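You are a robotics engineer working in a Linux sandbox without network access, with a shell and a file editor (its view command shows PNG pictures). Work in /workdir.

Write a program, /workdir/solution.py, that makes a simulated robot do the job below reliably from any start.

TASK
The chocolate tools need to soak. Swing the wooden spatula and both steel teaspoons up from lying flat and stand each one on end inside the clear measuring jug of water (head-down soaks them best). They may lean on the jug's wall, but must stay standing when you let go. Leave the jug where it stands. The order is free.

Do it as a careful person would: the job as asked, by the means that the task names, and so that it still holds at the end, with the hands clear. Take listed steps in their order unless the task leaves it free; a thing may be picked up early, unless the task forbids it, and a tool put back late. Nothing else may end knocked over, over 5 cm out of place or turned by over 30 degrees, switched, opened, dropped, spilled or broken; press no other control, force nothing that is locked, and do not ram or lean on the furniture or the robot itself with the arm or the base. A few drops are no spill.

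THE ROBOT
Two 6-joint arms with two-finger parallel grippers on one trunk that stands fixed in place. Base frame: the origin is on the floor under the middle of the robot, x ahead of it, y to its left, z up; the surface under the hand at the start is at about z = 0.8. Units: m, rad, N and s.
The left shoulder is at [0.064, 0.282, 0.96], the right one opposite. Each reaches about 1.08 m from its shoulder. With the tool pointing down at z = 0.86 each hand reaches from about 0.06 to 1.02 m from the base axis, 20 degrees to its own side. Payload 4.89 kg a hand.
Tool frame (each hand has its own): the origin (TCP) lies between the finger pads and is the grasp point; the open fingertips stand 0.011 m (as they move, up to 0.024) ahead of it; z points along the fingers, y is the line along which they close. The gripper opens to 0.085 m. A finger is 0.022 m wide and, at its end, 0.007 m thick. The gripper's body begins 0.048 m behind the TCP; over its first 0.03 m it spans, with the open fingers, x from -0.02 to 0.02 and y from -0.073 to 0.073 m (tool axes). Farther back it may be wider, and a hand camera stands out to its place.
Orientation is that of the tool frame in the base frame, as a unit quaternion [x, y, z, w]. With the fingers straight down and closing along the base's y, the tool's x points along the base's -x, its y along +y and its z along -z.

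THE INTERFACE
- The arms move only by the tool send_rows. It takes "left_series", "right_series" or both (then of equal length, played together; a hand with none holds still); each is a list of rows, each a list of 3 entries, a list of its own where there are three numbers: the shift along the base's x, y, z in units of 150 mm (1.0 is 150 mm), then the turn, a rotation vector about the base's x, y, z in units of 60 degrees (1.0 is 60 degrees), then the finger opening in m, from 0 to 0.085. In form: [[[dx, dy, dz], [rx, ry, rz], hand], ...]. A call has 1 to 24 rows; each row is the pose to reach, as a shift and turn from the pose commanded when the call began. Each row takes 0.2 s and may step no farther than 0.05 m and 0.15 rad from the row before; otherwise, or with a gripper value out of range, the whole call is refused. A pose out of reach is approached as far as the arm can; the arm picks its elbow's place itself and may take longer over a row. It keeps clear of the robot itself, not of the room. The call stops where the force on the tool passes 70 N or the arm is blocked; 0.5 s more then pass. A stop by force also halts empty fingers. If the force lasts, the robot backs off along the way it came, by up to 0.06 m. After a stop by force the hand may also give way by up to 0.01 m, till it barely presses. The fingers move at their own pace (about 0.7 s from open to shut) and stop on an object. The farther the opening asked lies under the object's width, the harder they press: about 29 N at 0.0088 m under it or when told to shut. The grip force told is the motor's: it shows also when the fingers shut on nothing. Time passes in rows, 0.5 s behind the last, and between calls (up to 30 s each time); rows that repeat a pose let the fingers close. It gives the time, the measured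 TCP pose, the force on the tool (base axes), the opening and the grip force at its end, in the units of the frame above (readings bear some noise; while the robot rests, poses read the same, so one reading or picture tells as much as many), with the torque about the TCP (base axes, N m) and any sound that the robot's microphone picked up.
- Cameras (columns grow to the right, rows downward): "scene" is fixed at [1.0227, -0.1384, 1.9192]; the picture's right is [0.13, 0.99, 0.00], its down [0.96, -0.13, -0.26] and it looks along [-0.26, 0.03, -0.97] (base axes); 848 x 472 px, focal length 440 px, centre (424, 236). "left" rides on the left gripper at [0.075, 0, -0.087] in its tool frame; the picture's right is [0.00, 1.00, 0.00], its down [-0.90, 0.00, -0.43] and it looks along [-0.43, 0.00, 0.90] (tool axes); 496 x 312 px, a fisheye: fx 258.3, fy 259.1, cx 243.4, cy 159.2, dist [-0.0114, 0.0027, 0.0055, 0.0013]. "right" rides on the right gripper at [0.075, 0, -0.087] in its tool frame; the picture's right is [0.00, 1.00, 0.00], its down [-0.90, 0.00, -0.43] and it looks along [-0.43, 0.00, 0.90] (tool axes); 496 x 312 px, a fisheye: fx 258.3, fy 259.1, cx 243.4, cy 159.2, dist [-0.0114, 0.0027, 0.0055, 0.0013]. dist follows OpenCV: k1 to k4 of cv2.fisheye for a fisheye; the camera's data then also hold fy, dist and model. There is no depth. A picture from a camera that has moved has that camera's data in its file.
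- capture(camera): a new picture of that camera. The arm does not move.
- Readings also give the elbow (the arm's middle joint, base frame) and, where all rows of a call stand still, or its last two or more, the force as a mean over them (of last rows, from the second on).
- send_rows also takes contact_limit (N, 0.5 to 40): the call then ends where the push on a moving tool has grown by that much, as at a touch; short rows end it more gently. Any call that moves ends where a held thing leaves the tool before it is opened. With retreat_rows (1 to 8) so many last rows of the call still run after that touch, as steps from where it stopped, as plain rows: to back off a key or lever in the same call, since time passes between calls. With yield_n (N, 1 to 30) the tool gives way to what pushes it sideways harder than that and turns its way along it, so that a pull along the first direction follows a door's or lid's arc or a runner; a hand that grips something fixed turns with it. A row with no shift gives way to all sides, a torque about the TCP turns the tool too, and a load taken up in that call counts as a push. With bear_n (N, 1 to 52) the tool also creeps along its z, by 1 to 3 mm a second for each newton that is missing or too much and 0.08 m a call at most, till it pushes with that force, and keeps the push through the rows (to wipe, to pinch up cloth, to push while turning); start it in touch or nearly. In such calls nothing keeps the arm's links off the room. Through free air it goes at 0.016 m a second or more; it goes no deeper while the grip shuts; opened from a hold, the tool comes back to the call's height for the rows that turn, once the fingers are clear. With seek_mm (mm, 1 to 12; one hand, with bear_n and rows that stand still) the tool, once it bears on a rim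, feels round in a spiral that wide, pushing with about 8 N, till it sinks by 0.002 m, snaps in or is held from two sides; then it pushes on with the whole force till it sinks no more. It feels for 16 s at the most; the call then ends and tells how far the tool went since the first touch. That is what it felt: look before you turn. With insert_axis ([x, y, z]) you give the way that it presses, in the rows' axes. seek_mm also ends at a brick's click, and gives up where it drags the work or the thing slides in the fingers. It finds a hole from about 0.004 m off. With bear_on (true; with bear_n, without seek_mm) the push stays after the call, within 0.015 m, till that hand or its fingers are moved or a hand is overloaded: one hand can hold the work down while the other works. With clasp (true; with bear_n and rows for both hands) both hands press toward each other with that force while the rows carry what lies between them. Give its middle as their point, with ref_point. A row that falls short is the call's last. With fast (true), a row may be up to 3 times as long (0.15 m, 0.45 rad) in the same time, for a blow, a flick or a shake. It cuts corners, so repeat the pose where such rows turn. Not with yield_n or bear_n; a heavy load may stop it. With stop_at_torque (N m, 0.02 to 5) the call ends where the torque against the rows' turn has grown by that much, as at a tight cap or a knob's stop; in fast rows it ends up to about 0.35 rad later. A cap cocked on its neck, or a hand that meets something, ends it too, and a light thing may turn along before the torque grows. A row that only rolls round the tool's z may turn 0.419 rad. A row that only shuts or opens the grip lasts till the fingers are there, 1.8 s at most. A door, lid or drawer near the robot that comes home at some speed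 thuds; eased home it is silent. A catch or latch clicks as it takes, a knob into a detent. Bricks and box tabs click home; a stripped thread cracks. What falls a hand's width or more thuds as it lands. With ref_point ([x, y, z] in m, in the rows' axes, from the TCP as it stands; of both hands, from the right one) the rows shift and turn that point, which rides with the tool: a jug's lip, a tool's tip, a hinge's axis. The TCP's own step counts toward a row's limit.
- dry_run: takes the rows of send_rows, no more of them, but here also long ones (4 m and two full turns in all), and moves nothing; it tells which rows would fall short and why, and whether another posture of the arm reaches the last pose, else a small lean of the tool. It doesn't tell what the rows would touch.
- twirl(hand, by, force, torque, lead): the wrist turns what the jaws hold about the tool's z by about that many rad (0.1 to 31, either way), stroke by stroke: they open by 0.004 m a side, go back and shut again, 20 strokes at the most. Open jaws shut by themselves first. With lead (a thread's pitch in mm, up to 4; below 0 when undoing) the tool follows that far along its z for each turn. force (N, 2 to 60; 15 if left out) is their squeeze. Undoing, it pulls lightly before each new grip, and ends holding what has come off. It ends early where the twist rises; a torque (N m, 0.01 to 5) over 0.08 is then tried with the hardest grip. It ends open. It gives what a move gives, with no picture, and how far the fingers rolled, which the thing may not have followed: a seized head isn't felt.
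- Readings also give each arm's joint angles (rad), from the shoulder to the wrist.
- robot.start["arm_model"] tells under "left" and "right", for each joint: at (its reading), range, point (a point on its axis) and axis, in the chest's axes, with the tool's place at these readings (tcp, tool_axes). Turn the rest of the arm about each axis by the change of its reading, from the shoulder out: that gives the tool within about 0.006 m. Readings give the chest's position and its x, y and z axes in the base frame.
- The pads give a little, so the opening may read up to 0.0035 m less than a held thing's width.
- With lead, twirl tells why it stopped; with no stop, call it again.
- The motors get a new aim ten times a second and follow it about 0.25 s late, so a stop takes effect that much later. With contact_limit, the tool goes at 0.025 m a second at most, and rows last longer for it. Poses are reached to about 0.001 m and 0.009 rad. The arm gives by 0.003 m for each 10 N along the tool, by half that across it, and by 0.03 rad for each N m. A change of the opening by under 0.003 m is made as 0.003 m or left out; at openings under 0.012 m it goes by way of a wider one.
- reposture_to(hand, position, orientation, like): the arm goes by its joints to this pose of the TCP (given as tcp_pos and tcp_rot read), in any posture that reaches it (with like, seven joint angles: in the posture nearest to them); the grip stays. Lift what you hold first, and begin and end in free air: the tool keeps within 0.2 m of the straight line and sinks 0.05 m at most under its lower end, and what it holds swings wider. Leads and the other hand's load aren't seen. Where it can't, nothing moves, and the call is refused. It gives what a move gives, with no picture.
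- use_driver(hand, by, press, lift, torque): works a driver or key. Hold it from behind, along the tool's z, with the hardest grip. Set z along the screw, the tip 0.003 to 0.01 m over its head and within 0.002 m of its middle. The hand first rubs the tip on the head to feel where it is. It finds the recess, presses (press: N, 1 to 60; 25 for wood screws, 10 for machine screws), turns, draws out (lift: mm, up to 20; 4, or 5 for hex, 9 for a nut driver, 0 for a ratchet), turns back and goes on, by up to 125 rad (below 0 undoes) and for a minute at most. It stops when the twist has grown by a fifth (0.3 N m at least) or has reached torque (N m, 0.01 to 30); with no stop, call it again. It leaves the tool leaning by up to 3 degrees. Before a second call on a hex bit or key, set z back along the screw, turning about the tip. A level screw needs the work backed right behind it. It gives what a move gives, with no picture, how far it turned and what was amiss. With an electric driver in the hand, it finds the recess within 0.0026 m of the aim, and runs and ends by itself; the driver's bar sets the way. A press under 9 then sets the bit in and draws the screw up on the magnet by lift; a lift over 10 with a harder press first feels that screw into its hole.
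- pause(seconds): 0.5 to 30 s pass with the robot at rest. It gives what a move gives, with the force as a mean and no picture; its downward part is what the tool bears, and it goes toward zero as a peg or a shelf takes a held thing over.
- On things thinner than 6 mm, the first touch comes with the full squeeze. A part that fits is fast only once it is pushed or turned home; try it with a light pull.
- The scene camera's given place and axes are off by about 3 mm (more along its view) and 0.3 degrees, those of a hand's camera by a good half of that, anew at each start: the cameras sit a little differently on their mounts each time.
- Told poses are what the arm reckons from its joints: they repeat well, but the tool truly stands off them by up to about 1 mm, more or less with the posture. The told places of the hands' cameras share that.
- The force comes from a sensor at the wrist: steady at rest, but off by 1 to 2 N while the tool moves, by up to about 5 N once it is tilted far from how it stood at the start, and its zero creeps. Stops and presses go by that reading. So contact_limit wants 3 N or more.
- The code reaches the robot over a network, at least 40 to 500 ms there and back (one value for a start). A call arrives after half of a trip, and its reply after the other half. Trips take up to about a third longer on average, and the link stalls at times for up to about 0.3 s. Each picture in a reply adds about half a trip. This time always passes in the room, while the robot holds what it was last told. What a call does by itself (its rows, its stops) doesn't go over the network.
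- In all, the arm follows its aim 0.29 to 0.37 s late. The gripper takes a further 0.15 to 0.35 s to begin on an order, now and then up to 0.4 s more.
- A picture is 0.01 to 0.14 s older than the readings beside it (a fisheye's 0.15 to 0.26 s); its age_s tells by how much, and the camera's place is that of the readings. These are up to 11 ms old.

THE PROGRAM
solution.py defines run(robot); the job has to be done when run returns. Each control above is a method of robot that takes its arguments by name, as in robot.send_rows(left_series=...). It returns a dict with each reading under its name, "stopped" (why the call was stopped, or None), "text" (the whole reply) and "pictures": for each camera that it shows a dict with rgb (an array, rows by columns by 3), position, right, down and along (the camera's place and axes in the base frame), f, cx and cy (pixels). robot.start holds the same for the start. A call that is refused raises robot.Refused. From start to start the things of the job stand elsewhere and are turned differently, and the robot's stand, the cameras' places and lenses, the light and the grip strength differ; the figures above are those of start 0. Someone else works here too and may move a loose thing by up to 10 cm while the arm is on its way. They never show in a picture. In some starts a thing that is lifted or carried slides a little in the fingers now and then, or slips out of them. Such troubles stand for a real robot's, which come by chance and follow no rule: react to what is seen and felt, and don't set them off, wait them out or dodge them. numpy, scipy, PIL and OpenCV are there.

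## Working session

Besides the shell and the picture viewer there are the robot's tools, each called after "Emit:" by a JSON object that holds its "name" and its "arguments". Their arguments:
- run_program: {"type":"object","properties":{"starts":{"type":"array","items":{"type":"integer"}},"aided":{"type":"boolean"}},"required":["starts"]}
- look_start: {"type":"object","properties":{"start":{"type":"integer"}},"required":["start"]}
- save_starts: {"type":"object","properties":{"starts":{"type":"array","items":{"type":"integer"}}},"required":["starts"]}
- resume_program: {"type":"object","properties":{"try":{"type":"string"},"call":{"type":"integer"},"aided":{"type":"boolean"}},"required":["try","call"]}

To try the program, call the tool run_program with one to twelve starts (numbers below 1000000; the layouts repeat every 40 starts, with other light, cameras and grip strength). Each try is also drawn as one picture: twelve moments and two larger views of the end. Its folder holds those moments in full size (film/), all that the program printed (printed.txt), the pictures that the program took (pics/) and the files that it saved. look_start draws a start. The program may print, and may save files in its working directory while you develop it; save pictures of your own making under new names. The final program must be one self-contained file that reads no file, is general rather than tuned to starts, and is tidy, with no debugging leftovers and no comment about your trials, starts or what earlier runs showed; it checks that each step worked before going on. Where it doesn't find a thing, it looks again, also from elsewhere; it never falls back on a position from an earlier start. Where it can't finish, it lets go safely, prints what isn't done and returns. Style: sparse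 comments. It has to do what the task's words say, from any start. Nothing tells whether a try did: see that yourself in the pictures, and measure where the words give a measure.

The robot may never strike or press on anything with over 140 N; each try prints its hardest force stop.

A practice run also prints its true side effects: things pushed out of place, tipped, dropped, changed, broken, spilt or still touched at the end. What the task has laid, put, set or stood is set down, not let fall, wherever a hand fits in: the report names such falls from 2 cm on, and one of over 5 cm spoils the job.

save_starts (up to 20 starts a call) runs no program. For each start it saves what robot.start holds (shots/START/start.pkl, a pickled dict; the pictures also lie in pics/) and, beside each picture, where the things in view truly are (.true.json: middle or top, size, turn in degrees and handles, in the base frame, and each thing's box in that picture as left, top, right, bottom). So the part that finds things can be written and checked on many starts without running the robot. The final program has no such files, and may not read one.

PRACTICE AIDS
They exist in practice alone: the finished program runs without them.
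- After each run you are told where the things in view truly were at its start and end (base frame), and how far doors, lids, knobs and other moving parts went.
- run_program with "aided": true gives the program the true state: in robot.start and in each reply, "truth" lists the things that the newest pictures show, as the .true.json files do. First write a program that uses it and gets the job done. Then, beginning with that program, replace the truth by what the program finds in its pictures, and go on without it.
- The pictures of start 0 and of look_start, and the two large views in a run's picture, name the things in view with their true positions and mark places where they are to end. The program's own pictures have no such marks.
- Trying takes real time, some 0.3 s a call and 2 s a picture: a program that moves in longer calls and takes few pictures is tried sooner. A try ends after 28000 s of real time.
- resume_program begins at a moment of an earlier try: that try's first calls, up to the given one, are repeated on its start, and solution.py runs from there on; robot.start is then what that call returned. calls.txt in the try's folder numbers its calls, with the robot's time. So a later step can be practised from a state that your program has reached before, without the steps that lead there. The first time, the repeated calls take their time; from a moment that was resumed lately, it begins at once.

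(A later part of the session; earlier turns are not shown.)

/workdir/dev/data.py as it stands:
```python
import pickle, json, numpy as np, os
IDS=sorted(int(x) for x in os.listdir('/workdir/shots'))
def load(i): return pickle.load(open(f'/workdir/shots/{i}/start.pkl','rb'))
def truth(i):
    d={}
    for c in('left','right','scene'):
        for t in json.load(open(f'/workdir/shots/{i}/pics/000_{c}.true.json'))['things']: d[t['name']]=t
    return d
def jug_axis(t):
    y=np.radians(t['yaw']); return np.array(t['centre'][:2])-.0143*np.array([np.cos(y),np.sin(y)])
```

```bash
cd /workdir/dev; grep -E "FIND_JUG|PRINT|PIC" ../runs/051_start1090/log.txt | cut -c1-230 | head -150
```

```text
   1.1 PIC 1 scene survey L[1.024, 0.247, 0.807] y-19 t0 z[0.8, 0.814] J[0.826, -0.117, 0.872] y79 t0 z[0.8, 0.945] R[1.042, -0.11, 0.807] y-58 t0 z[0.8, 0.814] W[0.759, 0.153, 0.806] y22 t0 z[0.8, 0.811]
   1.1 FIND_JUG jug(0.829 -0.129 y78 s0.37) 0.6s
   8.7 PIC 2 right survey/find_jug/look_at_jug L[1.024, 0.247, 0.807] y-19 t0 z[0.8, 0.814] J[0.826, -0.117, 0.872] y79 t0 z[0.8, 0.945] R[1.042, -0.11, 0.807] y-58 t0 z[0.8, 0.814] W[0.759, 0.153, 0.806] y22 t0 z[0.8, 0.811]
   8.7 FIND_JUG jug(0.822 -0.130 y114 s0.35) 0.4s
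  28.7 PIC 3 left take/hover_over L[1.024, 0.247, 0.807] y-19 t0 z[0.8, 0.814] J[0.826, -0.117, 0.872] y79 t0 z[0.8, 0.945] R[1.042, -0.11, 0.807] y-58 t0 z[0.8, 0.814] W[0.759, 0.153, 0.806] y22 t0 z[0.8, 0.811]
  73.5 PIC 4 right take/hover_over L[0.822, 0.069, 0.807] y-17 t18 z[0.796, 0.819] J[0.826, -0.117, 0.872] y79 t0 z[0.8, 0.945] R[1.042, -0.11, 0.807] y-58 t0 z[0.8, 0.814] W[0.759, 0.153, 0.806] y22 t0 z[0.8, 0.811]
  78.5 PIC 5 right take/hover_over L[0.822, 0.069, 0.807] y-17 t18 z[0.796, 0.819] J[0.826, -0.117, 0.872] y79 t0 z[0.8, 0.945] R[1.042, -0.11, 0.807] y-58 t0 z[0.8, 0.814] W[0.759, 0.153, 0.806] y22 t0 z[0.8, 0.811]
 103.1 PIC 6 right put_in/look_at_jug L[0.771, -0.059, 1.04] y-166 t62 z[0.974, 1.106] J[0.826, -0.117, 0.872] y79 t0 z[0.8, 0.945] R[1.042, -0.11, 0.807] y-58 t0 z[0.8, 0.814] W[0.759, 0.153, 0.806] y22 t0 z[0.8, 0.811]
 103.1 FIND_JUG jug(0.822 -0.128 y252 s0.30) 0.2s
 118.2 PIC 7 right put_in/lower L[0.852, -0.123, 0.873] y-159 t83 z[0.802, 0.944] J[0.826, -0.117, 0.872] y79 t0 z[0.8, 0.945] R[1.042, -0.11, 0.807] y-58 t0 z[0.8, 0.814] W[0.759, 0.153, 0.806] y22 t0 z[0.8, 0.811]
 128.2 PIC 8 right put_in/let_go/look_at_jug L[0.857, -0.125, 0.872] y-172 t78 z[0.801, 0.942] J[0.826, -0.117, 0.872] y79 t0 z[0.8, 0.945] R[1.042, -0.11, 0.807] y-58 t0 z[0.8, 0.814] W[0.759, 0.153, 0.806] y22 t0 z[0.8, 0.811]
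 128.2 FIND_JUG jug(0.822 -0.129 y114 s0.32) 0.3s
 133.7 PIC 9 scene survey L[0.857, -0.125, 0.872] y-172 t78 z[0.801, 0.942] J[0.826, -0.117, 0.872] y79 t0 z[0.8, 0.945] R[1.042, -0.11, 0.807] y-58 t0 z[0.8, 0.814] W[0.759, 0.153, 0.806] y22 t0 z[0.8, 0.811]
 133.7 FIND_JUG jug(0.829 -0.130 y279 s0.36) 0.2s
 149.4 PIC 10 right take/hover_over L[0.857, -0.125, 0.872] y-172 t78 z[0.801, 0.942] J[0.826, -0.117, 0.872] y79 t0 z[0.8, 0.945] R[1.042, -0.11, 0.807] y-58 t0 z[0.8, 0.814] W[0.759, 0.153, 0.806] y22 t0 z[0.8, 0.811]
 175.4 PIC 11 scene survey L[0.857, -0.125, 0.872] y-172 t78 z[0.801, 0.942] J[0.826, -0.117, 0.872] y79 t0 z[0.8, 0.945] R[1.02, -0.153, 0.807] y-61 t13 z[0.797, 0.818] W[0.759, 0.153, 0.806] y22 t0 z[0.8, 0.811]
 175.4 FIND_JUG jug(0.829 -0.130 y282 s0.35) 0.3s
 188.3 PIC 12 right survey/sweep/overlook L[0.857, -0.125, 0.872] y-172 t78 z[0.801, 0.942] J[0.826, -0.117, 0.872] y79 t0 z[0.8, 0.945] R[1.02, -0.153, 0.807] y-61 t13 z[0.797, 0.818] W[0.759, 0.153, 0.806] y22 t0 z[0.8, 0.811]
 203.2 PIC 13 left survey/sweep/overlook L[0.857, -0.125, 0.872] y-172 t78 z[0.801, 0.942] J[0.826, -0.117, 0.872] y79 t0 z[0.8, 0.945] R[1.02, -0.153, 0.807] y-61 t13 z[0.797, 0.818] W[0.759, 0.153, 0.806] y22 t0 z[0.8, 0.811]
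 209.4 PIC 14 left survey/sweep/overlook L[0.857, -0.125, 0.872] y-172 t78 z[0.801, 0.942] J[0.826, -0.117, 0.872] y79 t0 z[0.8, 0.945] R[1.02, -0.153, 0.807] y-61 t13 z[0.797, 0.818] W[0.759, 0.153, 0.806] y22 t0 z[0.8, 0.811]
 218.8 PIC 15 right survey/sweep/overlook L[0.857, -0.125, 0.872] y-172 t78 z[0.801, 0.942] J[0.826, -0.117, 0.872] y79 t0 z[0.8, 0.945] R[1.02, -0.153, 0.807] y-61 t13 z[0.797, 0.818] W[0.759, 0.153, 0.806] y22 t0 z[0.8, 0.811]
 229.6 PIC 16 left survey/sweep/overlook L[0.857, -0.125, 0.872] y-172 t78 z[0.801, 0.942] J[0.826, -0.117, 0.872] y79 t0 z[0.8, 0.945] R[1.02, -0.153, 0.807] y-61 t13 z[0.797, 0.818] W[0.759, 0.153, 0.806] y22 t0 z[0.8, 0.811]
 235.2 PIC 17 left survey/sweep/overlook L[0.857, -0.125, 0.872] y-172 t78 z[0.801, 0.942] J[0.826, -0.117, 0.872] y79 t0 z[0.8, 0.945] R[1.02, -0.153, 0.807] y-61 t13 z[0.797, 0.818] W[0.759, 0.153, 0.806] y22 t0 z[0.8, 0.811]
 245.6 PIC 18 right survey/recount/look_at_jug L[0.857, -0.125, 0.872] y-172 t78 z[0.801, 0.942] J[0.826, -0.117, 0.872] y79 t0 z[0.8, 0.945] R[1.02, -0.153, 0.807] y-61 t13 z[0.797, 0.818] W[0.759, 0.153, 0.806] y22 t0 z[0.8, 0.8
 245.6 FIND_JUG jug(0.822 -0.129 y114 s0.32) 0.2s
 249.8 PIC 19 right survey/recount/look_at_jug L[0.857, -0.125, 0.872] y-172 t78 z[0.801, 0.942] J[0.826, -0.117, 0.872] y79 t0 z[0.8, 0.945] R[1.02, -0.153, 0.807] y-61 t13 z[0.797, 0.818] W[0.759, 0.153, 0.806] y22 t0 z[0.8, 0.8
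 249.8 FIND_JUG jug(0.822 -0.132 y96 s0.40) 0.2s
 255.5 PIC 20 right survey/recount/look_at_jug L[0.857, -0.125, 0.872] y-172 t78 z[0.801, 0.942] J[0.826, -0.117, 0.872] y79 t0 z[0.8, 0.945] R[1.02, -0.153, 0.807] y-61 t13 z[0.797, 0.818] W[0.759, 0.153, 0.806] y22 t0 z[0.8, 0.8
 255.5 FIND_JUG jug(0.823 -0.128 y261 s0.35) 0.2s
 258.3 PIC 21 right survey/recount/look_at_jug L[0.857, -0.125, 0.872] y-172 t78 z[0.801, 0.942] J[0.826, -0.117, 0.872] y79 t0 z[0.8, 0.945] R[1.02, -0.153, 0.807] y-61 t13 z[0.797, 0.818] W[0.759, 0.153, 0.806] y22 t0 z[0.8, 0.8
 258.3 FIND_JUG jug(0.823 -0.127 y108 s0.41) 0.1s
 258.3 PRINT Trying again: no teaspoon in sight on the table
 263.7 PIC 22 scene survey L[0.857, -0.125, 0.872] y-172 t78 z[0.801, 0.942] J[0.826, -0.117, 0.872] y79 t0 z[0.8, 0.945] R[1.02, -0.153, 0.807] y-61 t13 z[0.797, 0.818] W[0.759, 0.153, 0.806] y22 t0 z[0.8, 0.811]
 263.7 FIND_JUG jug(0.829 -0.130 y282 s0.35) 0.2s
 274.7 PIC 23 right survey/sweep/overlook L[0.857, -0.125, 0.872] y-172 t78 z[0.801, 0.942] J[0.826, -0.117, 0.872] y79 t0 z[0.8, 0.945] R[1.02, -0.153, 0.807] y-61 t13 z[0.797, 0.818] W[0.759, 0.153, 0.806] y22 t0 z[0.8, 0.811]
 285.7 PIC 24 left survey/sweep/overlook L[0.857, -0.125, 0.872] y-172 t78 z[0.801, 0.942] J[0.826, -0.117, 0.872] y79 t0 z[0.8, 0.945] R[1.02, -0.153, 0.807] y-61 t13 z[0.797, 0.818] W[0.759, 0.153, 0.806] y22 t0 z[0.8, 0.811]
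 292.9 PIC 25 left survey/sweep/overlook L[0.857, -0.125, 0.872] y-172 t78 z[0.801, 0.942] J[0.826, -0.117, 0.872] y79 t0 z[0.8, 0.945] R[1.02, -0.153, 0.807] y-61 t13 z[0.797, 0.818] W[0.759, 0.153, 0.806] y22 t0 z[0.8, 0.811]
 302.2 PIC 26 right survey/sweep/overlook L[0.857, -0.125, 0.872] y-172 t78 z[0.801, 0.942] J[0.826, -0.117, 0.872] y79 t0 z[0.8, 0.945] R[1.02, -0.153, 0.807] y-61 t13 z[0.797, 0.818] W[0.759, 0.153, 0.806] y22 t0 z[0.8, 0.811]
 312.7 PIC 27 left survey/sweep/overlook L[0.857, -0.125, 0.872] y-172 t78 z[0.801, 0.942] J[0.826, -0.117, 0.872] y79 t0 z[0.8, 0.945] R[1.02, -0.153, 0.807] y-61 t13 z[0.797, 0.818] W[0.759, 0.153, 0.806] y22 t0 z[0.8, 0.811]
 318.4 PIC 28 left survey/sweep/overlook L[0.857, -0.125, 0.872] y-172 t78 z[0.801, 0.942] J[0.826, -0.117, 0.872] y79 t0 z[0.8, 0.945] R[1.02, -0.153, 0.807] y-61 t13 z[0.797, 0.818] W[0.759, 0.153, 0.806] y22 t0 z[0.8, 0.811]
 329.1 PIC 29 right survey/recount/look_at_jug L[0.857, -0.125, 0.872] y-172 t78 z[0.801, 0.942] J[0.826, -0.117, 0.872] y79 t0 z[0.8, 0.945] R[1.02, -0.153, 0.807] y-61 t13 z[0.797, 0.818] W[0.759, 0.153, 0.806] y22 t0 z[0.8, 0.8
 329.1 FIND_JUG jug(0.822 -0.130 y114 s0.35) 0.1s
 333.1 PIC 30 right survey/recount/look_at_jug L[0.857, -0.125, 0.872] y-172 t78 z[0.801, 0.942] J[0.826, -0.117, 0.872] y79 t0 z[0.8, 0.945] R[1.02, -0.153, 0.807] y-61 t13 z[0.797, 0.818] W[0.759, 0.153, 0.806] y22 t0 z[0.8, 0.8
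 333.1 FIND_JUG jug(0.823 -0.132 y96 s0.40) 0.1s
 338.7 PIC 31 right survey/recount/look_at_jug L[0.857, -0.125, 0.872] y-172 t78 z[0.801, 0.942] J[0.826, -0.117, 0.872] y79 t0 z[0.8, 0.945] R[1.02, -0.153, 0.807] y-61 t13 z[0.797, 0.818] W[0.759, 0.153, 0.806] y22 t0 z[0.8, 0.8
 338.7 FIND_JUG jug(0.823 -0.128 y261 s0.34) 0.2s
 341.6 PIC 32 right survey/recount/look_at_jug L[0.857, -0.125, 0.872] y-172 t78 z[0.801, 0.942] J[0.826, -0.117, 0.872] y79 t0 z[0.8, 0.945] R[1.02, -0.153, 0.807] y-61 t13 z[0.797, 0.818] W[0.759, 0.153, 0.806] y22 t0 z[0.8, 0.8
 341.6 FIND_JUG jug(0.824 -0.128 y264 s0.34) 0.1s
 341.6 PRINT Trying again: no teaspoon in sight on the table
 347.0 PIC 33 scene survey L[0.857, -0.125, 0.872] y-172 t78 z[0.801, 0.942] J[0.826, -0.117, 0.872] y79 t0 z[0.8, 0.945] R[1.02, -0.153, 0.807] y-61 t13 z[0.797, 0.818] W[0.759, 0.153, 0.806] y22 t0 z[0.8, 0.811]
 347.0 FIND_JUG jug(0.829 -0.130 y279 s0.34) 0.2s
 362.5 PIC 34 left take/hover_over L[0.857, -0.125, 0.872] y-172 t78 z[0.801, 0.942] J[0.826, -0.117, 0.872] y79 t0 z[0.8, 0.945] R[1.02, -0.153, 0.807] y-61 t13 z[0.797, 0.818] W[0.759, 0.153, 0.806] y22 t0 z[0.8, 0.811]
 388.1 PIC 35 left put_in/look_at_jug L[0.857, -0.125, 0.872] y-172 t78 z[0.801, 0.942] J[0.826, -0.117, 0.872] y79 t0 z[0.8, 0.945] R[1.02, -0.153, 0.807] y-61 t13 z[0.797, 0.818] W[0.775, -0.007, 1.116] y150 t65 z[0.978, 1.253]
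 388.1 FIND_JUG jug(0.821 -0.129 y258 s0.33) 0.2s
 402.6 PIC 36 left put_in/lower L[0.857, -0.125, 0.872] y-172 t78 z[0.801, 0.942] J[0.826, -0.117, 0.872] y79 t0 z[0.8, 0.945] R[1.02, -0.153, 0.807] y-61 t13 z[0.797, 0.818] W[0.792, -0.093, 0.951] y-46 t98 z[0.803, 1.099]
 408.6 PIC 37 left put_in/let_go L[0.857, -0.125, 0.872] y-172 t78 z[0.801, 0.942] J[0.826, -0.117, 0.872] y79 t0 z[0.8, 0.945] R[1.02, -0.153, 0.807] y-61 t13 z[0.797, 0.818] W[0.79, -0.092, 0.951] y-45 t99 z[0.803, 1.099]
 414.3 PIC 38 scene survey L[0.857, -0.125, 0.872] y-172 t78 z[0.801, 0.942] J[0.826, -0.117, 0.872] y79 t0 z[0.8, 0.945] R[1.02, -0.153, 0.807] y-61 t13 z[0.797, 0.818] W[0.79, -0.092, 0.951] y-45 t99 z[0.803, 1.099]
 414.3 FIND_JUG jug(0.829 -0.130 y282 s0.33) 0.2s
 433.9 PIC 39 right take/hover_over L[0.857, -0.125, 0.872] y-172 t78 z[0.801, 0.942] J[0.826, -0.117, 0.872] y79 t0 z[0.8, 0.945] R[1.02, -0.153, 0.807] y-61 t13 z[0.797, 0.818] W[0.79, -0.092, 0.951] y-45 t99 z[0.803, 1.099]
 488.7 PIC 40 right take/hover_over L[0.857, -0.125, 0.872] y-172 t78 z[0.801, 0.942] J[0.826, -0.117, 0.872] y79 t0 z[0.8, 0.945] R[0.733, -0.367, 0.807] y137 t13 z[0.797, 0.818] W[0.79, -0.092, 0.951] y-45 t99 z[0.803, 1.099]
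 493.2 PIC 41 right take/hover_over L[0.857, -0.125, 0.872] y-172 t78 z[0.801, 0.942] J[0.826, -0.117, 0.872] y79 t0 z[0.8, 0.945] R[0.733, -0.367, 0.807] y137 t13 z[0.797, 0.818] W[0.79, -0.092, 0.951] y-45 t99 z[0.803, 1.099]
 516.7 PIC 42 right put_in/look_at_jug L[0.857, -0.125, 0.872] y-172 t78 z[0.801, 0.942] J[0.826, -0.117, 0.872] y79 t0 z[0.8, 0.945] R[0.749, -0.181, 1.04] y-82 t61 z[0.974, 1.106] W[0.79, -0.092, 0.951] y-45 t99 z[0.803, 1.099]
 516.7 FIND_JUG jug(0.823 -0.134 y105 s0.23) 0.2s
 520.6 PIC 43 right put_in/look_at_jug L[0.857, -0.125, 0.872] y-172 t78 z[0.801, 0.942] J[0.826, -0.117, 0.872] y79 t0 z[0.8, 0.945] R[0.871, -0.202, 1.039] y-122 t61 z[0.973, 1.105] W[0.79, -0.092, 0.951] y-45 t99 z[0.803, 1.099
 520.6 FIND_JUG jug(0.822 -0.133 y114 s0.30) 0.2s
 535.5 PIC 44 right put_in/lower L[0.857, -0.125, 0.872] y-172 t78 z[0.801, 0.942] J[0.826, -0.117, 0.872] y79 t0 z[0.8, 0.945] R[0.826, -0.105, 0.873] y-114 t83 z[0.802, 0.944] W[0.79, -0.092, 0.951] y-45 t99 z[0.803, 1.099]
 546.2 PIC 45 right put_in/let_go/look_at_jug L[0.857, -0.125, 0.872] y-172 t78 z[0.801, 0.942] J[0.826, -0.117, 0.872] y79 t0 z[0.8, 0.945] R[0.827, -0.098, 0.871] y-105 t77 z[0.801, 0.942] W[0.79, -0.092, 0.951] y-44 t99 z[0.803
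 546.2 FIND_JUG jug(0.823 -0.133 y93 s0.26) 0.2s
 549.4 PIC 46 right put_in/let_go/look_at_jug L[0.857, -0.125, 0.872] y-172 t78 z[0.801, 0.942] J[0.826, -0.117, 0.872] y79 t0 z[0.8, 0.945] R[0.827, -0.098, 0.871] y-105 t77 z[0.801, 0.942] W[0.79, -0.092, 0.951] y-44 t99 z[0.803
 549.4 FIND_JUG jug(0.823 -0.133 y117 s0.26) 0.1s
 553.2 PIC 47 right put_in/let_go/look_at_jug L[0.857, -0.125, 0.872] y-172 t78 z[0.801, 0.942] J[0.826, -0.117, 0.872] y79 t0 z[0.8, 0.945] R[0.827, -0.098, 0.871] y-105 t77 z[0.801, 0.942] W[0.79, -0.092, 0.951] y-44 t99 z[0.803
 553.2 FIND_JUG jug(0.823 -0.132 y99 s0.19) 0.2s
 556.4 PIC 48 right put_in/let_go/look_at_jug L[0.857, -0.125, 0.872] y-172 t78 z[0.801, 0.942] J[0.826, -0.117, 0.872] y79 t0 z[0.8, 0.945] R[0.827, -0.098, 0.871] y-105 t77 z[0.801, 0.942] W[0.79, -0.092, 0.951] y-44 t99 z[0.803
 556.4 FIND_JUG jug(0.823 -0.132 y93 s0.26) 0.1s
 556.4 PRINT Trying again: the jug is not where it seemed
 562.6 PIC 49 scene survey L[0.857, -0.125, 0.872] y-172 t78 z[0.801, 0.942] J[0.826, -0.117, 0.872] y79 t0 z[0.8, 0.945] R[0.827, -0.098, 0.871] y-105 t77 z[0.801, 0.942] W[0.79, -0.092, 0.951] y-44 t99 z[0.803, 1.099]
 562.6 FIND_JUG jug(0.829 -0.130 y282 s0.31) 0.3s
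 569.0 PIC 50 right survey/find_jug/look_at_jug L[0.857, -0.125, 0.872] y-172 t78 z[0.801, 0.942] J[0.826, -0.117, 0.872] y79 t0 z[0.8, 0.945] R[0.827, -0.098, 0.871] y-105 t77 z[0.801, 0.942] W[0.79, -0.092, 0.951] y-44 t99 z[0.8
 569.0 FIND_JUG jug(0.823 -0.132 y105 s0.16) 0.2s
 572.3 PIC 51 right survey/find_jug/look_at_jug L[0.857, -0.125, 0.872] y-172 t78 z[0.801, 0.942] J[0.826, -0.117, 0.872] y79 t0 z[0.8, 0.945] R[0.827, -0.098, 0.871] y-105 t77 z[0.801, 0.942] W[0.79, -0.092, 0.951] y-44 t99 z[0.8
 572.3 FIND_JUG jug(0.823 -0.132 y114 s0.27) 0.1s
 576.0 PIC 52 right survey/find_jug/look_at_jug L[0.857, -0.125, 0.872] y-172 t78 z[0.801, 0.942] J[0.826, -0.117, 0.872] y79 t0 z[0.8, 0.945] R[0.827, -0.098, 0.871] y-105 t77 z[0.801, 0.942] W[0.79, -0.092, 0.951] y-44 t99 z[0.8
 576.0 FIND_JUG jug(0.822 -0.131 y120 s0.23) 0.2s
 579.4 PIC 53 right survey/find_jug/look_at_jug L[0.857, -0.125, 0.872] y-172 t78 z[0.801, 0.942] J[0.826, -0.117, 0.872] y79 t0 z[0.8, 0.945] R[0.827, -0.098, 0.871] y-105 t77 z[0.801, 0.942] W[0.79, -0.092, 0.951] y-44 t99 z[0.8
 579.4 FIND_JUG jug(0.823 -0.131 y102 s0.23) 0.1s
 583.6 PIC 54 right survey/find_jug/sweep/overlook L[0.857, -0.125, 0.872] y-172 t78 z[0.801, 0.942] J[0.826, -0.117, 0.872] y79 t0 z[0.8, 0.945] R[0.827, -0.098, 0.871] y-105 t77 z[0.801, 0.942] W[0.79, -0.092, 0.951] y-44 t99 z[
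 583.6 FIND_JUG jug(0.543 -0.523 y105 s0.13) 0.2s
 587.5 PIC 55 right survey/find_jug/sweep/overlook L[0.857, -0.125, 0.872] y-172 t78 z[0.801, 0.942] J[0.826, -0.117, 0.872] y79 t0 z[0.8, 0.945] R[0.827, -0.098, 0.871] y-105 t77 z[0.801, 0.942] W[0.79, -0.092, 0.951] y-44 t99 z[
 587.5 FIND_JUG jug(0.836 -0.141 y171 s0.15) 0.2s
 596.9 PIC 56 left survey/find_jug/sweep/overlook L[0.857, -0.125, 0.872] y-172 t78 z[0.801, 0.942] J[0.826, -0.117, 0.872] y79 t0 z[0.8, 0.945] R[0.827, -0.098, 0.871] y-105 t77 z[0.801, 0.942] W[0.79, -0.092, 0.951] y-44 t99 z[0
 596.9 FIND_JUG jug(0.923 0.097 y159 s0.09) 0.2s
 604.2 PIC 57 right survey/find_jug/sweep/overlook L[0.857, -0.125, 0.872] y-172 t78 z[0.801, 0.942] J[0.826, -0.117, 0.872] y79 t0 z[0.8, 0.945] R[0.827, -0.098, 0.871] y-105 t77 z[0.801, 0.942] W[0.79, -0.092, 0.951] y-44 t99 z[
 604.2 FIND_JUG jug(0.822 -0.130 y231 s0.14) 0.2s
 608.2 PIC 58 right survey/find_jug/sweep/overlook L[0.857, -0.125, 0.872] y-172 t78 z[0.801, 0.942] J[0.826, -0.117, 0.872] y79 t0 z[0.8, 0.945] R[0.827, -0.098, 0.871] y-105 t77 z[0.801, 0.942] W[0.79, -0.092, 0.951] y-44 t99 z[
 608.2 FIND_JUG jug(0.823 -0.129 y114 s0.26) 0.2s
 612.3 PIC 59 right survey/find_jug/look_at_jug L[0.857, -0.125, 0.872] y-172 t78 z[0.801, 0.942] J[0.826, -0.117, 0.872] y79 t0 z[0.8, 0.945] R[0.827, -0.098, 0.871] y-105 t77 z[0.801, 0.942] W[0.79, -0.092, 0.951] y-44 t99 z[0.8
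 612.3 FIND_JUG jug(0.823 -0.131 y102 s0.20) 0.2s
 617.9 PIC 60 right survey/find_jug/look_at_jug L[0.857, -0.125, 0.872] y-172 t78 z[0.801, 0.942] J[0.826, -0.117, 0.872] y79 t0 z[0.8, 0.945] R[0.827, -0.098, 0.871] y-105 t77 z[0.801, 0.942] W[0.79, -0.092, 0.951] y-44 t99 z[0.8
 617.9 FIND_JUG jug(0.823 -0.128 y264 s0.15) 0.1s
 623.2 PIC 61 right survey/find_jug/look_at_jug L[0.857, -0.125, 0.872] y-172 t78 z[0.801, 0.942] J[0.826, -0.117, 0.872] y79 t0 z[0.8, 0.945] R[0.827, -0.098, 0.871] y-105 t77 z[0.801, 0.942] W[0.79, -0.092, 0.951] y-44 t99 z[0.8
 623.2 FIND_JUG jug(0.822 -0.131 y111 s0.17) 0.2s
 626.7 PIC 62 right survey/find_jug/look_at_jug L[0.857, -0.125, 0.872] y-172 t78 z[0.801, 0.942] J[0.826, -0.117, 0.872] y79 t0 z[0.8, 0.945] R[0.827, -0.098, 0.871] y-105 t77 z[0.801, 0.942] W[0.79, -0.092, 0.951] y-44 t99 z[0.8
 626.7 FIND_JUG jug(0.823 -0.131 y105 s0.20) 0.2s
 636.5 PIC 63 left survey/find_jug/sweep/overlook L[0.857, -0.125, 0.872] y-172 t78 z[0.801, 0.942] J[0.826, -0.117, 0.872] y79 t0 z[0.8, 0.945] R[0.827, -0.098, 0.871] y-105 t77 z[0.801, 0.942] W[0.79, -0.092, 0.951] y-44 t99 z[0
 636.5 FIND_JUG jug(0.943 0.380 y129 s0.25) 0.2s
 641.4 PIC 64 left survey/find_jug/look_at_jug L[0.857, -0.125, 0.872] y-172 t78 z[0.801, 0.942] J[0.826, -0.117, 0.872] y79 t0 z[0.8, 0.945] R[0.827, -0.098, 0.871] y-105 t77 z[0.801, 0.942] W[0.79, -0.092, 0.951] y-44 t99 z[0.80
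 641.4 FIND_JUG jug(0.958 0.526 y270 s0.12) 0.2s
 644.8 PIC 65 left survey/find_jug/look_at_jug L[0.857, -0.125, 0.872] y-172 t78 z[0.801, 0.942] J[0.826, -0.117, 0.872] y79 t0 z[0.8, 0.945] R[0.827, -0.098, 0.871] y-105 t77 z[0.801, 0.942] W[0.79, -0.092, 0.951] y-44 t99 z[0.80
 644.8 FIND_JUG jug(0.950 0.517 y225 s0.13) 0.2s
 648.0 PIC 66 left survey/find_jug/look_at_jug L[0.857, -0.125, 0.872] y-172 t78 z[0.801, 0.942] J[0.826, -0.117, 0.872] y79 t0 z[0.8, 0.945] R[0.827, -0.098, 0.871] y-105 t77 z[0.801, 0.942] W[0.79, -0.092, 0.951] y-44 t99 z[0.80
 648.0 FIND_JUG jug(0.928 0.539 y336 s0.13) 0.2s
 652.3 PIC 67 left survey/find_jug/look_at_jug L[0.857, -0.125, 0.872] y-172 t78 z[0.801, 0.942] J[0.826, -0.117, 0.872] y79 t0 z[0.8, 0.945] R[0.827, -0.098, 0.871] y-105 t77 z[0.801, 0.942] W[0.79, -0.092, 0.951] y-44 t99 z[0.80
 652.3 FIND_JUG jug(1.055 0.534 y237 s0.09) 0.1s
 652.3 PRINT Trying again: the jug is nowhere to be seen
 657.0 PIC 68 scene survey L[0.857, -0.125, 0.872] y-172 t78 z[0.801, 0.942] J[0.826, -0.117, 0.872] y79 t0 z[0.8, 0.945] R[0.827, -0.098, 0.871] y-105 t77 z[0.801, 0.942] W[0.79, -0.092, 0.951] y-44 t99 z[0.803, 1.099]
 657.0 FIND_JUG jug(0.829 -0.130 y282 s0.31) 0.2s
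 663.0 PIC 69 right survey/find_jug/look_at_jug L[0.857, -0.125, 0.872] y-172 t78 z[0.801, 0.942] J[0.826, -0.117, 0.872] y79 t0 z[0.8, 0.945] R[0.827, -0.098, 0.871] y-105 t77 z[0.801, 0.942] W[0.79, -0.092, 0.951] y-44 t99 z[0.8
 663.0 FIND_JUG jug(0.823 -0.131 y105 s0.17) 0.2s
 666.3 PIC 70 right survey/find_jug/look_at_jug L[0.857, -0.125, 0.872] y-172 t78 z[0.801, 0.942] J[0.826, -0.117, 0.872] y79 t0 z[0.8, 0.945] R[0.827, -0.098, 0.871] y-105 t77 z[0.801, 0.942] W[0.79, -0.092, 0.951] y-44 t99 z[0.8
 666.3 FIND_JUG jug(0.823 -0.132 y114 s0.27) 0.2s
 670.1 PIC 71 right survey/find_jug/look_at_jug L[0.857, -0.125, 0.872] y-172 t78 z[0.801, 0.942] J[0.826, -0.117, 0.872] y79 t0 z[0.8, 0.945] R[0.827, -0.098, 0.871] y-105 t77 z[0.801, 0.942] W[0.79, -0.092, 0.951] y-44 t99 z[0.8
 670.1 FIND_JUG jug(0.822 -0.130 y117 s0.23) 0.1s
 673.5 PIC 72 right survey/find_jug/look_at_jug L[0.857, -0.125, 0.872] y-172 t78 z[0.801, 0.942] J[0.826, -0.117, 0.872] y79 t0 z[0.8, 0.945] R[0.827, -0.098, 0.871] y-105 t77 z[0.801, 0.942] W[0.79, -0.092, 0.951] y-44 t99 z[0.8
 673.5 FIND_JUG jug(0.823 -0.131 y102 s0.22) 0.2s
 677.7 PIC 73 right survey/find_jug/sweep/overlook L[0.857, -0.125, 0.872] y-172 t78 z[0.801, 0.942] J[0.826, -0.117, 0.872] y79 t0 z[0.8, 0.945] R[0.827, -0.098, 0.871] y-105 t77 z[0.801, 0.942] W[0.79, -0.092, 0.951] y-44 t99 z[
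 677.7 FIND_JUG jug(0.817 -0.134 y297 s0.13) 0.2s
 681.8 PIC 74 right survey/find_jug/sweep/overlook L[0.857, -0.125, 0.872] y-172 t78 z[0.801, 0.942] J[0.826, -0.117, 0.872] y79 t0 z[0.8, 0.945] R[0.827, -0.098, 0.871] y-105 t77 z[0.801, 0.942] W[0.79, -0.092, 0.951] y-44 t99 z[
 681.8 FIND_JUG jug(0.821 -0.130 y75 s0.19) 0.2s
 691.1 PIC 75 left survey/find_jug/sweep/overlook L[0.857, -0.125, 0.872] y-172 t78 z[0.801, 0.942] J[0.826, -0.117, 0.872] y79 t0 z[0.8, 0.945] R[0.827, -0.098, 0.871] y-105 t77 z[0.801, 0.942] W[0.79, -0.092, 0.951] y-44 t99 z[0
 691.1 FIND_JUG jug(0.938 0.382 y0 s0.20) 0.2s
 694.9 PIC 76 left survey/find_jug/look_at_jug L[0.857, -0.125, 0.872] y-172 t78 z[0.801, 0.942] J[0.826, -0.117, 0.872] y79 t0 z[0.8, 0.945] R[0.827, -0.098, 0.871] y-105 t77 z[0.801, 0.942] W[0.79, -0.092, 0.951] y-44 t99 z[0.80
 694.9 FIND_JUG jug(1.071 0.519 y222 s0.08) 0.1s
 699.2 PIC 77 left survey/find_jug/look_at_jug L[0.857, -0.125, 0.872] y-172 t78 z[0.801, 0.942] J[0.826, -0.117, 0.872] y79 t0 z[0.8, 0.945] R[0.827, -0.098, 0.871] y-105 t77 z[0.801, 0.942] W[0.79, -0.092, 0.951] y-44 t99 z[0.80
 699.2 FIND_JUG jug(1.040 0.533 y225 s0.11) 0.2s
 702.4 PIC 78 left survey/find_jug/look_at_jug L[0.857, -0.125, 0.872] y-172 t78 z[0.801, 0.942] J[0.826, -0.117, 0.872] y79 t0 z[0.8, 0.945] R[0.827, -0.098, 0.871] y-105 t77 z[0.801, 0.942] W[0.79, -0.092, 0.951] y-44 t99 z[0.80
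 702.4 FIND_JUG jug(0.896 0.548 y354 s0.14) 0.1s
 706.7 PIC 79 left survey/find_jug/look_at_jug L[0.857, -0.125, 0.872] y-172 t78 z[0.801, 0.942] J[0.826, -0.117, 0.872] y79 t0 z[0.8, 0.945] R[0.827, -0.098, 0.871] y-105 t77 z[0.801, 0.942] W[0.79, -0.092, 0.951] y-44 t99 z[0.80
 706.7 FIND_JUG jug(1.070 0.520 y228 s0.08) 0.2s
 714.7 PIC 80 right survey/find_jug/sweep/overlook L[0.857, -0.125, 0.872] y-172 t78 z[0.801, 0.942] J[0.826, -0.117, 0.872] y79 t0 z[0.8, 0.945] R[0.827, -0.098, 0.871] y-105 t77 z[0.801, 0.942] W[0.79, -0.092, 0.951] y-44 t99 z[
 714.7 FIND_JUG jug(0.821 -0.131 y234 s0.16) 0.2s
 718.6 PIC 81 right survey/find_jug/sweep/overlook L[0.857, -0.125, 0.872] y-172 t78 z[0.801, 0.942] J[0.826, -0.117, 0.872] y79 t0 z[0.8, 0.945] R[0.827, -0.098, 0.871] y-105 t77 z[0.801, 0.942] W[0.79, -0.092, 0.951] y-44 t99 z[
 718.6 FIND_JUG jug(0.823 -0.129 y111 s0.36) 0.2s
 722.5 PIC 82 right survey/find_jug/look_at_jug L[0.857, -0.125, 0.872] y-172 t78 z[0.801, 0.942] J[0.826, -0.117, 0.872] y79 t0 z[0.8, 0.945] R[0.827, -0.098, 0.871] y-105 t77 z[0.801, 0.942] W[0.79, -0.092, 0.951] y-44 t99 z[0.8
 722.5 FIND_JUG jug(0.823 -0.132 y102 s0.15) 0.2s
 728.1 PIC 83 right survey/find_jug/look_at_jug L[0.857, -0.125, 0.872] y-172 t78 z[0.801, 0.942] J[0.826, -0.117, 0.872] y79 t0 z[0.8, 0.945] R[0.827, -0.098, 0.871] y-105 t77 z[0.801, 0.942] W[0.79, -0.092, 0.951] y-44 t99 z[0.8
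 728.1 FIND_JUG jug(0.823 -0.128 y264 s0.14) 0.1s
 733.5 PIC 84 right survey/find_jug/look_at_jug L[0.857, -0.125, 0.872] y-172 t78 z[0.801, 0.942] J[0.826, -0.117, 0.872] y79 t0 z[0.8, 0.945] R[0.827, -0.098, 0.871] y-105 t77 z[0.801, 0.942] W[0.79, -0.092, 0.951] y-44 t99 z[0.8
 733.5 FIND_JUG jug(0.822 -0.131 y114 s0.19) 0.2s
 736.9 PIC 85 right survey/find_jug/look_at_jug L[0.857, -0.125, 0.872] y-172 t78 z[0.801, 0.942] J[0.826, -0.117, 0.872] y79 t0 z[0.8, 0.945] R[0.827, -0.098, 0.871] y-105 t77 z[0.801, 0.942] W[0.79, -0.092, 0.951] y-44 t99 z[0.8
 736.9 FIND_JUG jug(0.823 -0.131 y102 s0.21) 0.2s
```

```bash
cd /workdir/dev; cat lib.py; cat > t80.py <<'EOF'
from lib import *
import pickle
from PIL import Image
d='/workdir/runs/051_start1090'
def ld(n): return pickle.load(open(f'{d}/c{n:03d}.pkl','rb'))
M=Image.new('RGB',(496*3,472+312*2))
M.paste(Image.fromarray(ld(11)['picture']['rgb']),(0,0))
for i,n in enumerate((2,15,18,45,47,50)):
    M.paste(Image.fromarray(ld(n)['picture']['rgb']),(i%3*496,472+i//3*312))
M.save('z.png')
EOF
python t80.py; grep -E "FIND_TOOLS|PIC 1[0-8] " ../runs/051_start1090/log.txt | cut -c1-200 | head -40
```

```text
from data import *
import glob, types
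for f in sorted(glob.glob('/workdir/dev/'+os.environ.get('SRC','src')+'/[a-y]_*.py')): exec(compile(open(f).read(),f,'exec'))
def truth_things(T):
    t=T['measuring jug']; jug=Jug(np.array([*jug_axis(t),TABLE]),np.radians(t['yaw']))
    return jug,[Lying(SPOON if 'spoon' in n else SPATULA,np.array([*T[n]['centre'][:2],TABLE]),np.radians(T[n]['yaw'])) for n in ('teaspoon','stirring spoon','wooden spatula')]
def offline(i):
    st=load(i); rob=types.SimpleNamespace(start=st); rd=dict(st); arms=[Arm(rob,s,rd) for s in('left','right')]
    v=TopView({**st['pictures']['scene'],'hidden':np.zeros(st['pictures']['scene']['rgb'].shape[:2],bool)},(.36,-.7),(1.3,.75),.002); jug,tools=truth_things(truth(i))
    return arms,v,jug,tools

def hid(d):
    rob=types.SimpleNamespace(start=d['start']); return {**d['picture'],'hidden':np.any([silhouette(d['picture'],*Arm(rob,s,d['readings']).balls()) for s in('left','right')],0)}
   8.7 FIND_TOOLS [spatula(0.764 0.155 y22 s0.58), spatula(1.062 -0.606 y11 s0.41), spatula(1.059 -0.563 y-8 s0.35), spatula(0.868 0.317 y-85 s0.35)] 5.7s
   8.7 FIND_TOOLS [teaspoon(1.030 0.253 y-19 s0.80), teaspoon(1.049 -0.107 y-57 s0.75), teaspoon(0.578 0.475 y-75 s0.42), teaspoon(1.219 0.402 y-73 s0.41)] 9.0s
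  28.7 FIND_TOOLS [teaspoon(1.021 0.247 y-19 s0.79), teaspoon(1.212 0.354 y-151 s0.38), teaspoon(1.171 0.377 y-174 s0.37), teaspoon(0.952 0.268 y-17 s0.31)] 3.7s
  73.5 FIND_TOOLS [teaspoon(0.824 0.068 y-17 s0.80), teaspoon(0.988 -0.026 y169 s0.37), teaspoon(0.931 0.055 y80 s0.36), teaspoon(0.810 0.160 y16 s0.31)] 2.4s
  78.5 FIND_TOOLS [teaspoon(0.824 0.068 y-17 s0.82), teaspoon(0.931 0.055 y80 s0.37), teaspoon(1.028 0.084 y153 s0.35), teaspoon(0.831 0.221 y-20 s0.34)] 2.1s
 133.7 FIND_TOOLS [spatula(0.763 0.155 y22 s0.59), spatula(1.063 -0.611 y14 s0.41), spatula(1.060 -0.562 y-9 s0.36), spatula(0.874 0.318 y-89 s0.33)] 1.9s
 133.7 FIND_TOOLS [teaspoon(1.049 -0.107 y-57 s0.76), teaspoon(1.122 0.426 y-122 s0.43), teaspoon(0.579 0.474 y-76 s0.42), teaspoon(1.244 0.399 y-105 s0.41)] 2.5s
 149.4 PIC 10 right take/hover_over L[0.857, -0.125, 0.872] y-172 t78 z[0.801, 0.942] J[0.826, -0.117, 0.872] y79 t0 z[0.8, 0.945] R[1.042, -0.11, 0.807] y-58 t0 z[0.8, 0.814] W[0.759, 0.153, 0.806] y
 149.4 FIND_TOOLS [teaspoon(1.045 -0.111 y-58 s0.62), teaspoon(1.052 -0.255 y86 s0.37), teaspoon(0.923 -0.057 y49 s0.28), teaspoon(1.058 -0.197 y81 s0.27)] 3.1s
 175.4 PIC 11 scene survey L[0.857, -0.125, 0.872] y-172 t78 z[0.801, 0.942] J[0.826, -0.117, 0.872] y79 t0 z[0.8, 0.945] R[1.02, -0.153, 0.807] y-61 t13 z[0.797, 0.818] W[0.759, 0.153, 0.806] y22 t0 
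 175.4 FIND_TOOLS [spatula(0.764 0.155 y22 s0.60), spatula(1.062 -0.604 y11 s0.41), spatula(1.059 -0.563 y-8 s0.36), spatula(0.874 0.317 y-89 s0.35)] 2.8s
 175.4 FIND_TOOLS [teaspoon(1.026 -0.150 y-58 s0.51), teaspoon(1.122 0.422 y-125 s0.44), teaspoon(0.578 0.475 y-75 s0.42), teaspoon(1.223 0.403 y-78 s0.41)] 3.6s
 188.3 PIC 12 right survey/sweep/overlook L[0.857, -0.125, 0.872] y-172 t78 z[0.801, 0.942] J[0.826, -0.117, 0.872] y79 t0 z[0.8, 0.945] R[1.02, -0.153, 0.807] y-61 t13 z[0.797, 0.818] W[0.759, 0.153,
 188.3 FIND_TOOLS [teaspoon(0.861 -0.052 y-153 s0.38), teaspoon(0.637 -0.030 y-87 s0.34), teaspoon(0.983 -0.582 y-166 s0.34), teaspoon(0.632 -0.468 y101 s0.31)] 2.4s
 203.2 PIC 13 left survey/sweep/overlook L[0.857, -0.125, 0.872] y-172 t78 z[0.801, 0.942] J[0.826, -0.117, 0.872] y79 t0 z[0.8, 0.945] R[1.02, -0.153, 0.807] y-61 t13 z[0.797, 0.818] W[0.759, 0.153, 
 203.2 FIND_TOOLS [teaspoon(0.896 -0.165 y145 s0.47), teaspoon(0.540 0.082 y59 s0.45), teaspoon(0.633 0.024 y86 s0.40), teaspoon(0.632 -0.083 y86 s0.38)] 2.4s
 209.4 PIC 14 left survey/sweep/overlook L[0.857, -0.125, 0.872] y-172 t78 z[0.801, 0.942] J[0.826, -0.117, 0.872] y79 t0 z[0.8, 0.945] R[1.02, -0.153, 0.807] y-61 t13 z[0.797, 0.818] W[0.759, 0.153, 
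 209.4 FIND_TOOLS [teaspoon(0.757 0.160 y26 s0.48), teaspoon(0.708 0.141 y-163 s0.44), teaspoon(0.515 0.418 y33 s0.41), teaspoon(0.523 0.488 y-48 s0.37)] 2.9s
 218.8 PIC 15 right survey/sweep/overlook L[0.857, -0.125, 0.872] y-172 t78 z[0.801, 0.942] J[0.826, -0.117, 0.872] y79 t0 z[0.8, 0.945] R[1.02, -0.153, 0.807] y-61 t13 z[0.797, 0.818] W[0.759, 0.153,
 218.8 FIND_TOOLS [teaspoon(1.038 -0.014 y-167 s0.40), teaspoon(0.950 -0.042 y24 s0.38), teaspoon(1.031 -0.043 y157 s0.35), teaspoon(0.895 -0.080 y-136 s0.32)] 2.0s
 229.6 PIC 16 left survey/sweep/overlook L[0.857, -0.125, 0.872] y-172 t78 z[0.801, 0.942] J[0.826, -0.117, 0.872] y79 t0 z[0.8, 0.945] R[1.02, -0.153, 0.807] y-61 t13 z[0.797, 0.818] W[0.759, 0.153, 
 229.6 FIND_TOOLS [teaspoon(1.063 -0.232 y120 s0.43), teaspoon(0.927 0.056 y82 s0.38), teaspoon(0.887 -0.174 y134 s0.37), teaspoon(1.194 0.097 y-164 s0.35)] 2.0s
 235.2 PIC 17 left survey/sweep/overlook L[0.857, -0.125, 0.872] y-172 t78 z[0.801, 0.942] J[0.826, -0.117, 0.872] y79 t0 z[0.8, 0.945] R[1.02, -0.153, 0.807] y-61 t13 z[0.797, 0.818] W[0.759, 0.153, 
 235.2 FIND_TOOLS [teaspoon(0.751 0.157 y24 s0.51), teaspoon(1.205 0.481 y-102 s0.44), teaspoon(1.171 0.470 y-60 s0.43), teaspoon(0.683 0.131 y26 s0.39)] 2.0s
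 245.6 PIC 18 right survey/recount/look_at_jug L[0.857, -0.125, 0.872] y-172 t78 z[0.801, 0.942] J[0.826, -0.117, 0.872] y79 t0 z[0.8, 0.945] R[1.02, -0.153, 0.807] y-61 t13 z[0.797, 0.818] W[0.759, 0
 263.7 FIND_TOOLS [spatula(0.763 0.155 y22 s0.59), spatula(1.060 -0.561 y-9 s0.36), spatula(0.874 0.319 y-89 s0.34), spatula(1.032 0.475 y-127 s0.32)] 2.9s
 263.7 FIND_TOOLS [teaspoon(1.025 -0.150 y-58 s0.51), teaspoon(1.123 0.422 y-125 s0.43), teaspoon(0.578 0.474 y-75 s0.42), teaspoon(0.644 -0.027 y-88 s0.41)] 3.8s
 274.7 FIND_TOOLS [teaspoon(0.903 -0.095 y-155 s0.43), teaspoon(0.629 -0.122 y86 s0.38), teaspoon(0.808 -0.080 y-120 s0.37), teaspoon(0.638 -0.031 y-94 s0.36)] 3.5s
 285.7 FIND_TOOLS [teaspoon(0.761 0.160 y-157 s0.38), teaspoon(0.898 -0.167 y146 s0.37), teaspoon(0.443 0.118 y-115 s0.35), teaspoon(0.719 0.143 y-159 s0.34)] 2.9s
 292.9 FIND_TOOLS [teaspoon(0.709 0.141 y-163 s0.46), teaspoon(0.614 0.592 y-101 s0.42), teaspoon(0.439 0.507 y-35 s0.39), teaspoon(0.445 0.450 y43 s0.35)] 3.7s
 302.2 FIND_TOOLS [teaspoon(0.626 -0.277 y94 s0.46), teaspoon(1.036 -0.014 y-17 s0.37), teaspoon(0.853 -0.244 y91 s0.35), teaspoon(0.892 -0.091 y-143 s0.33)] 2.4s
 312.7 FIND_TOOLS [teaspoon(0.894 -0.171 y142 s0.39), teaspoon(0.882 -0.188 y-165 s0.38), teaspoon(0.736 0.151 y-159 s0.37), teaspoon(0.613 0.217 y-83 s0.33)] 2.2s
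 318.4 FIND_TOOLS [teaspoon(0.750 0.157 y26 s0.48), teaspoon(0.727 0.147 y24 s0.47), teaspoon(0.625 0.437 y94 s0.44), teaspoon(0.937 0.581 y-88 s0.36)] 2.4s
 347.0 FIND_TOOLS [spatula(0.763 0.155 y22 s0.59), spatula(1.062 -0.605 y11 s0.41), spatula(1.060 -0.561 y-9 s0.37), spatula(0.874 0.317 y-89 s0.35)] 2.7s
 347.0 FIND_TOOLS [teaspoon(1.026 -0.150 y-58 s0.51), teaspoon(1.123 0.422 y-125 s0.43), teaspoon(0.578 0.474 y-75 s0.42), teaspoon(0.643 -0.030 y-89 s0.41)] 3.2s
 362.5 FIND_TOOLS [spatula(0.760 0.153 y23 s0.70), spatula(0.751 -0.034 y-42 s0.36), spatula(0.717 -0.078 y-16 s0.33), spatula(0.868 0.310 y-89 s0.32)] 1.3s
 414.3 FIND_TOOLS [teaspoon(1.026 -0.150 y-58 s0.51), teaspoon(0.644 -0.045 y-87 s0.45), teaspoon(1.123 0.423 y-124 s0.44), teaspoon(0.578 0.475 y-75 s0.42)] 3.5s
 433.9 FIND_TOOLS [teaspoon(1.019 -0.151 y-64 s0.59), teaspoon(0.934 0.027 y-75 s0.41), teaspoon(1.070 -0.232 y132 s0.41), teaspoon(1.085 -0.193 y-180 s0.31)] 1.9s
 488.7 FIND_TOOLS [teaspoon(0.735 -0.365 y138 s0.85), teaspoon(0.672 -0.298 y-52 s0.29), teaspoon(0.783 -0.409 y136 s0.29), teaspoon(0.809 -0.473 y63 s0.27)] 1.6s
 493.2 FIND_TOOLS [teaspoon(0.735 -0.365 y139 s0.84), teaspoon(0.844 -0.336 y-105 s0.32), teaspoon(0.752 -0.509 y81 s0.31), teaspoon(0.902 -0.263 y67 s0.31)] 1.9s
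```

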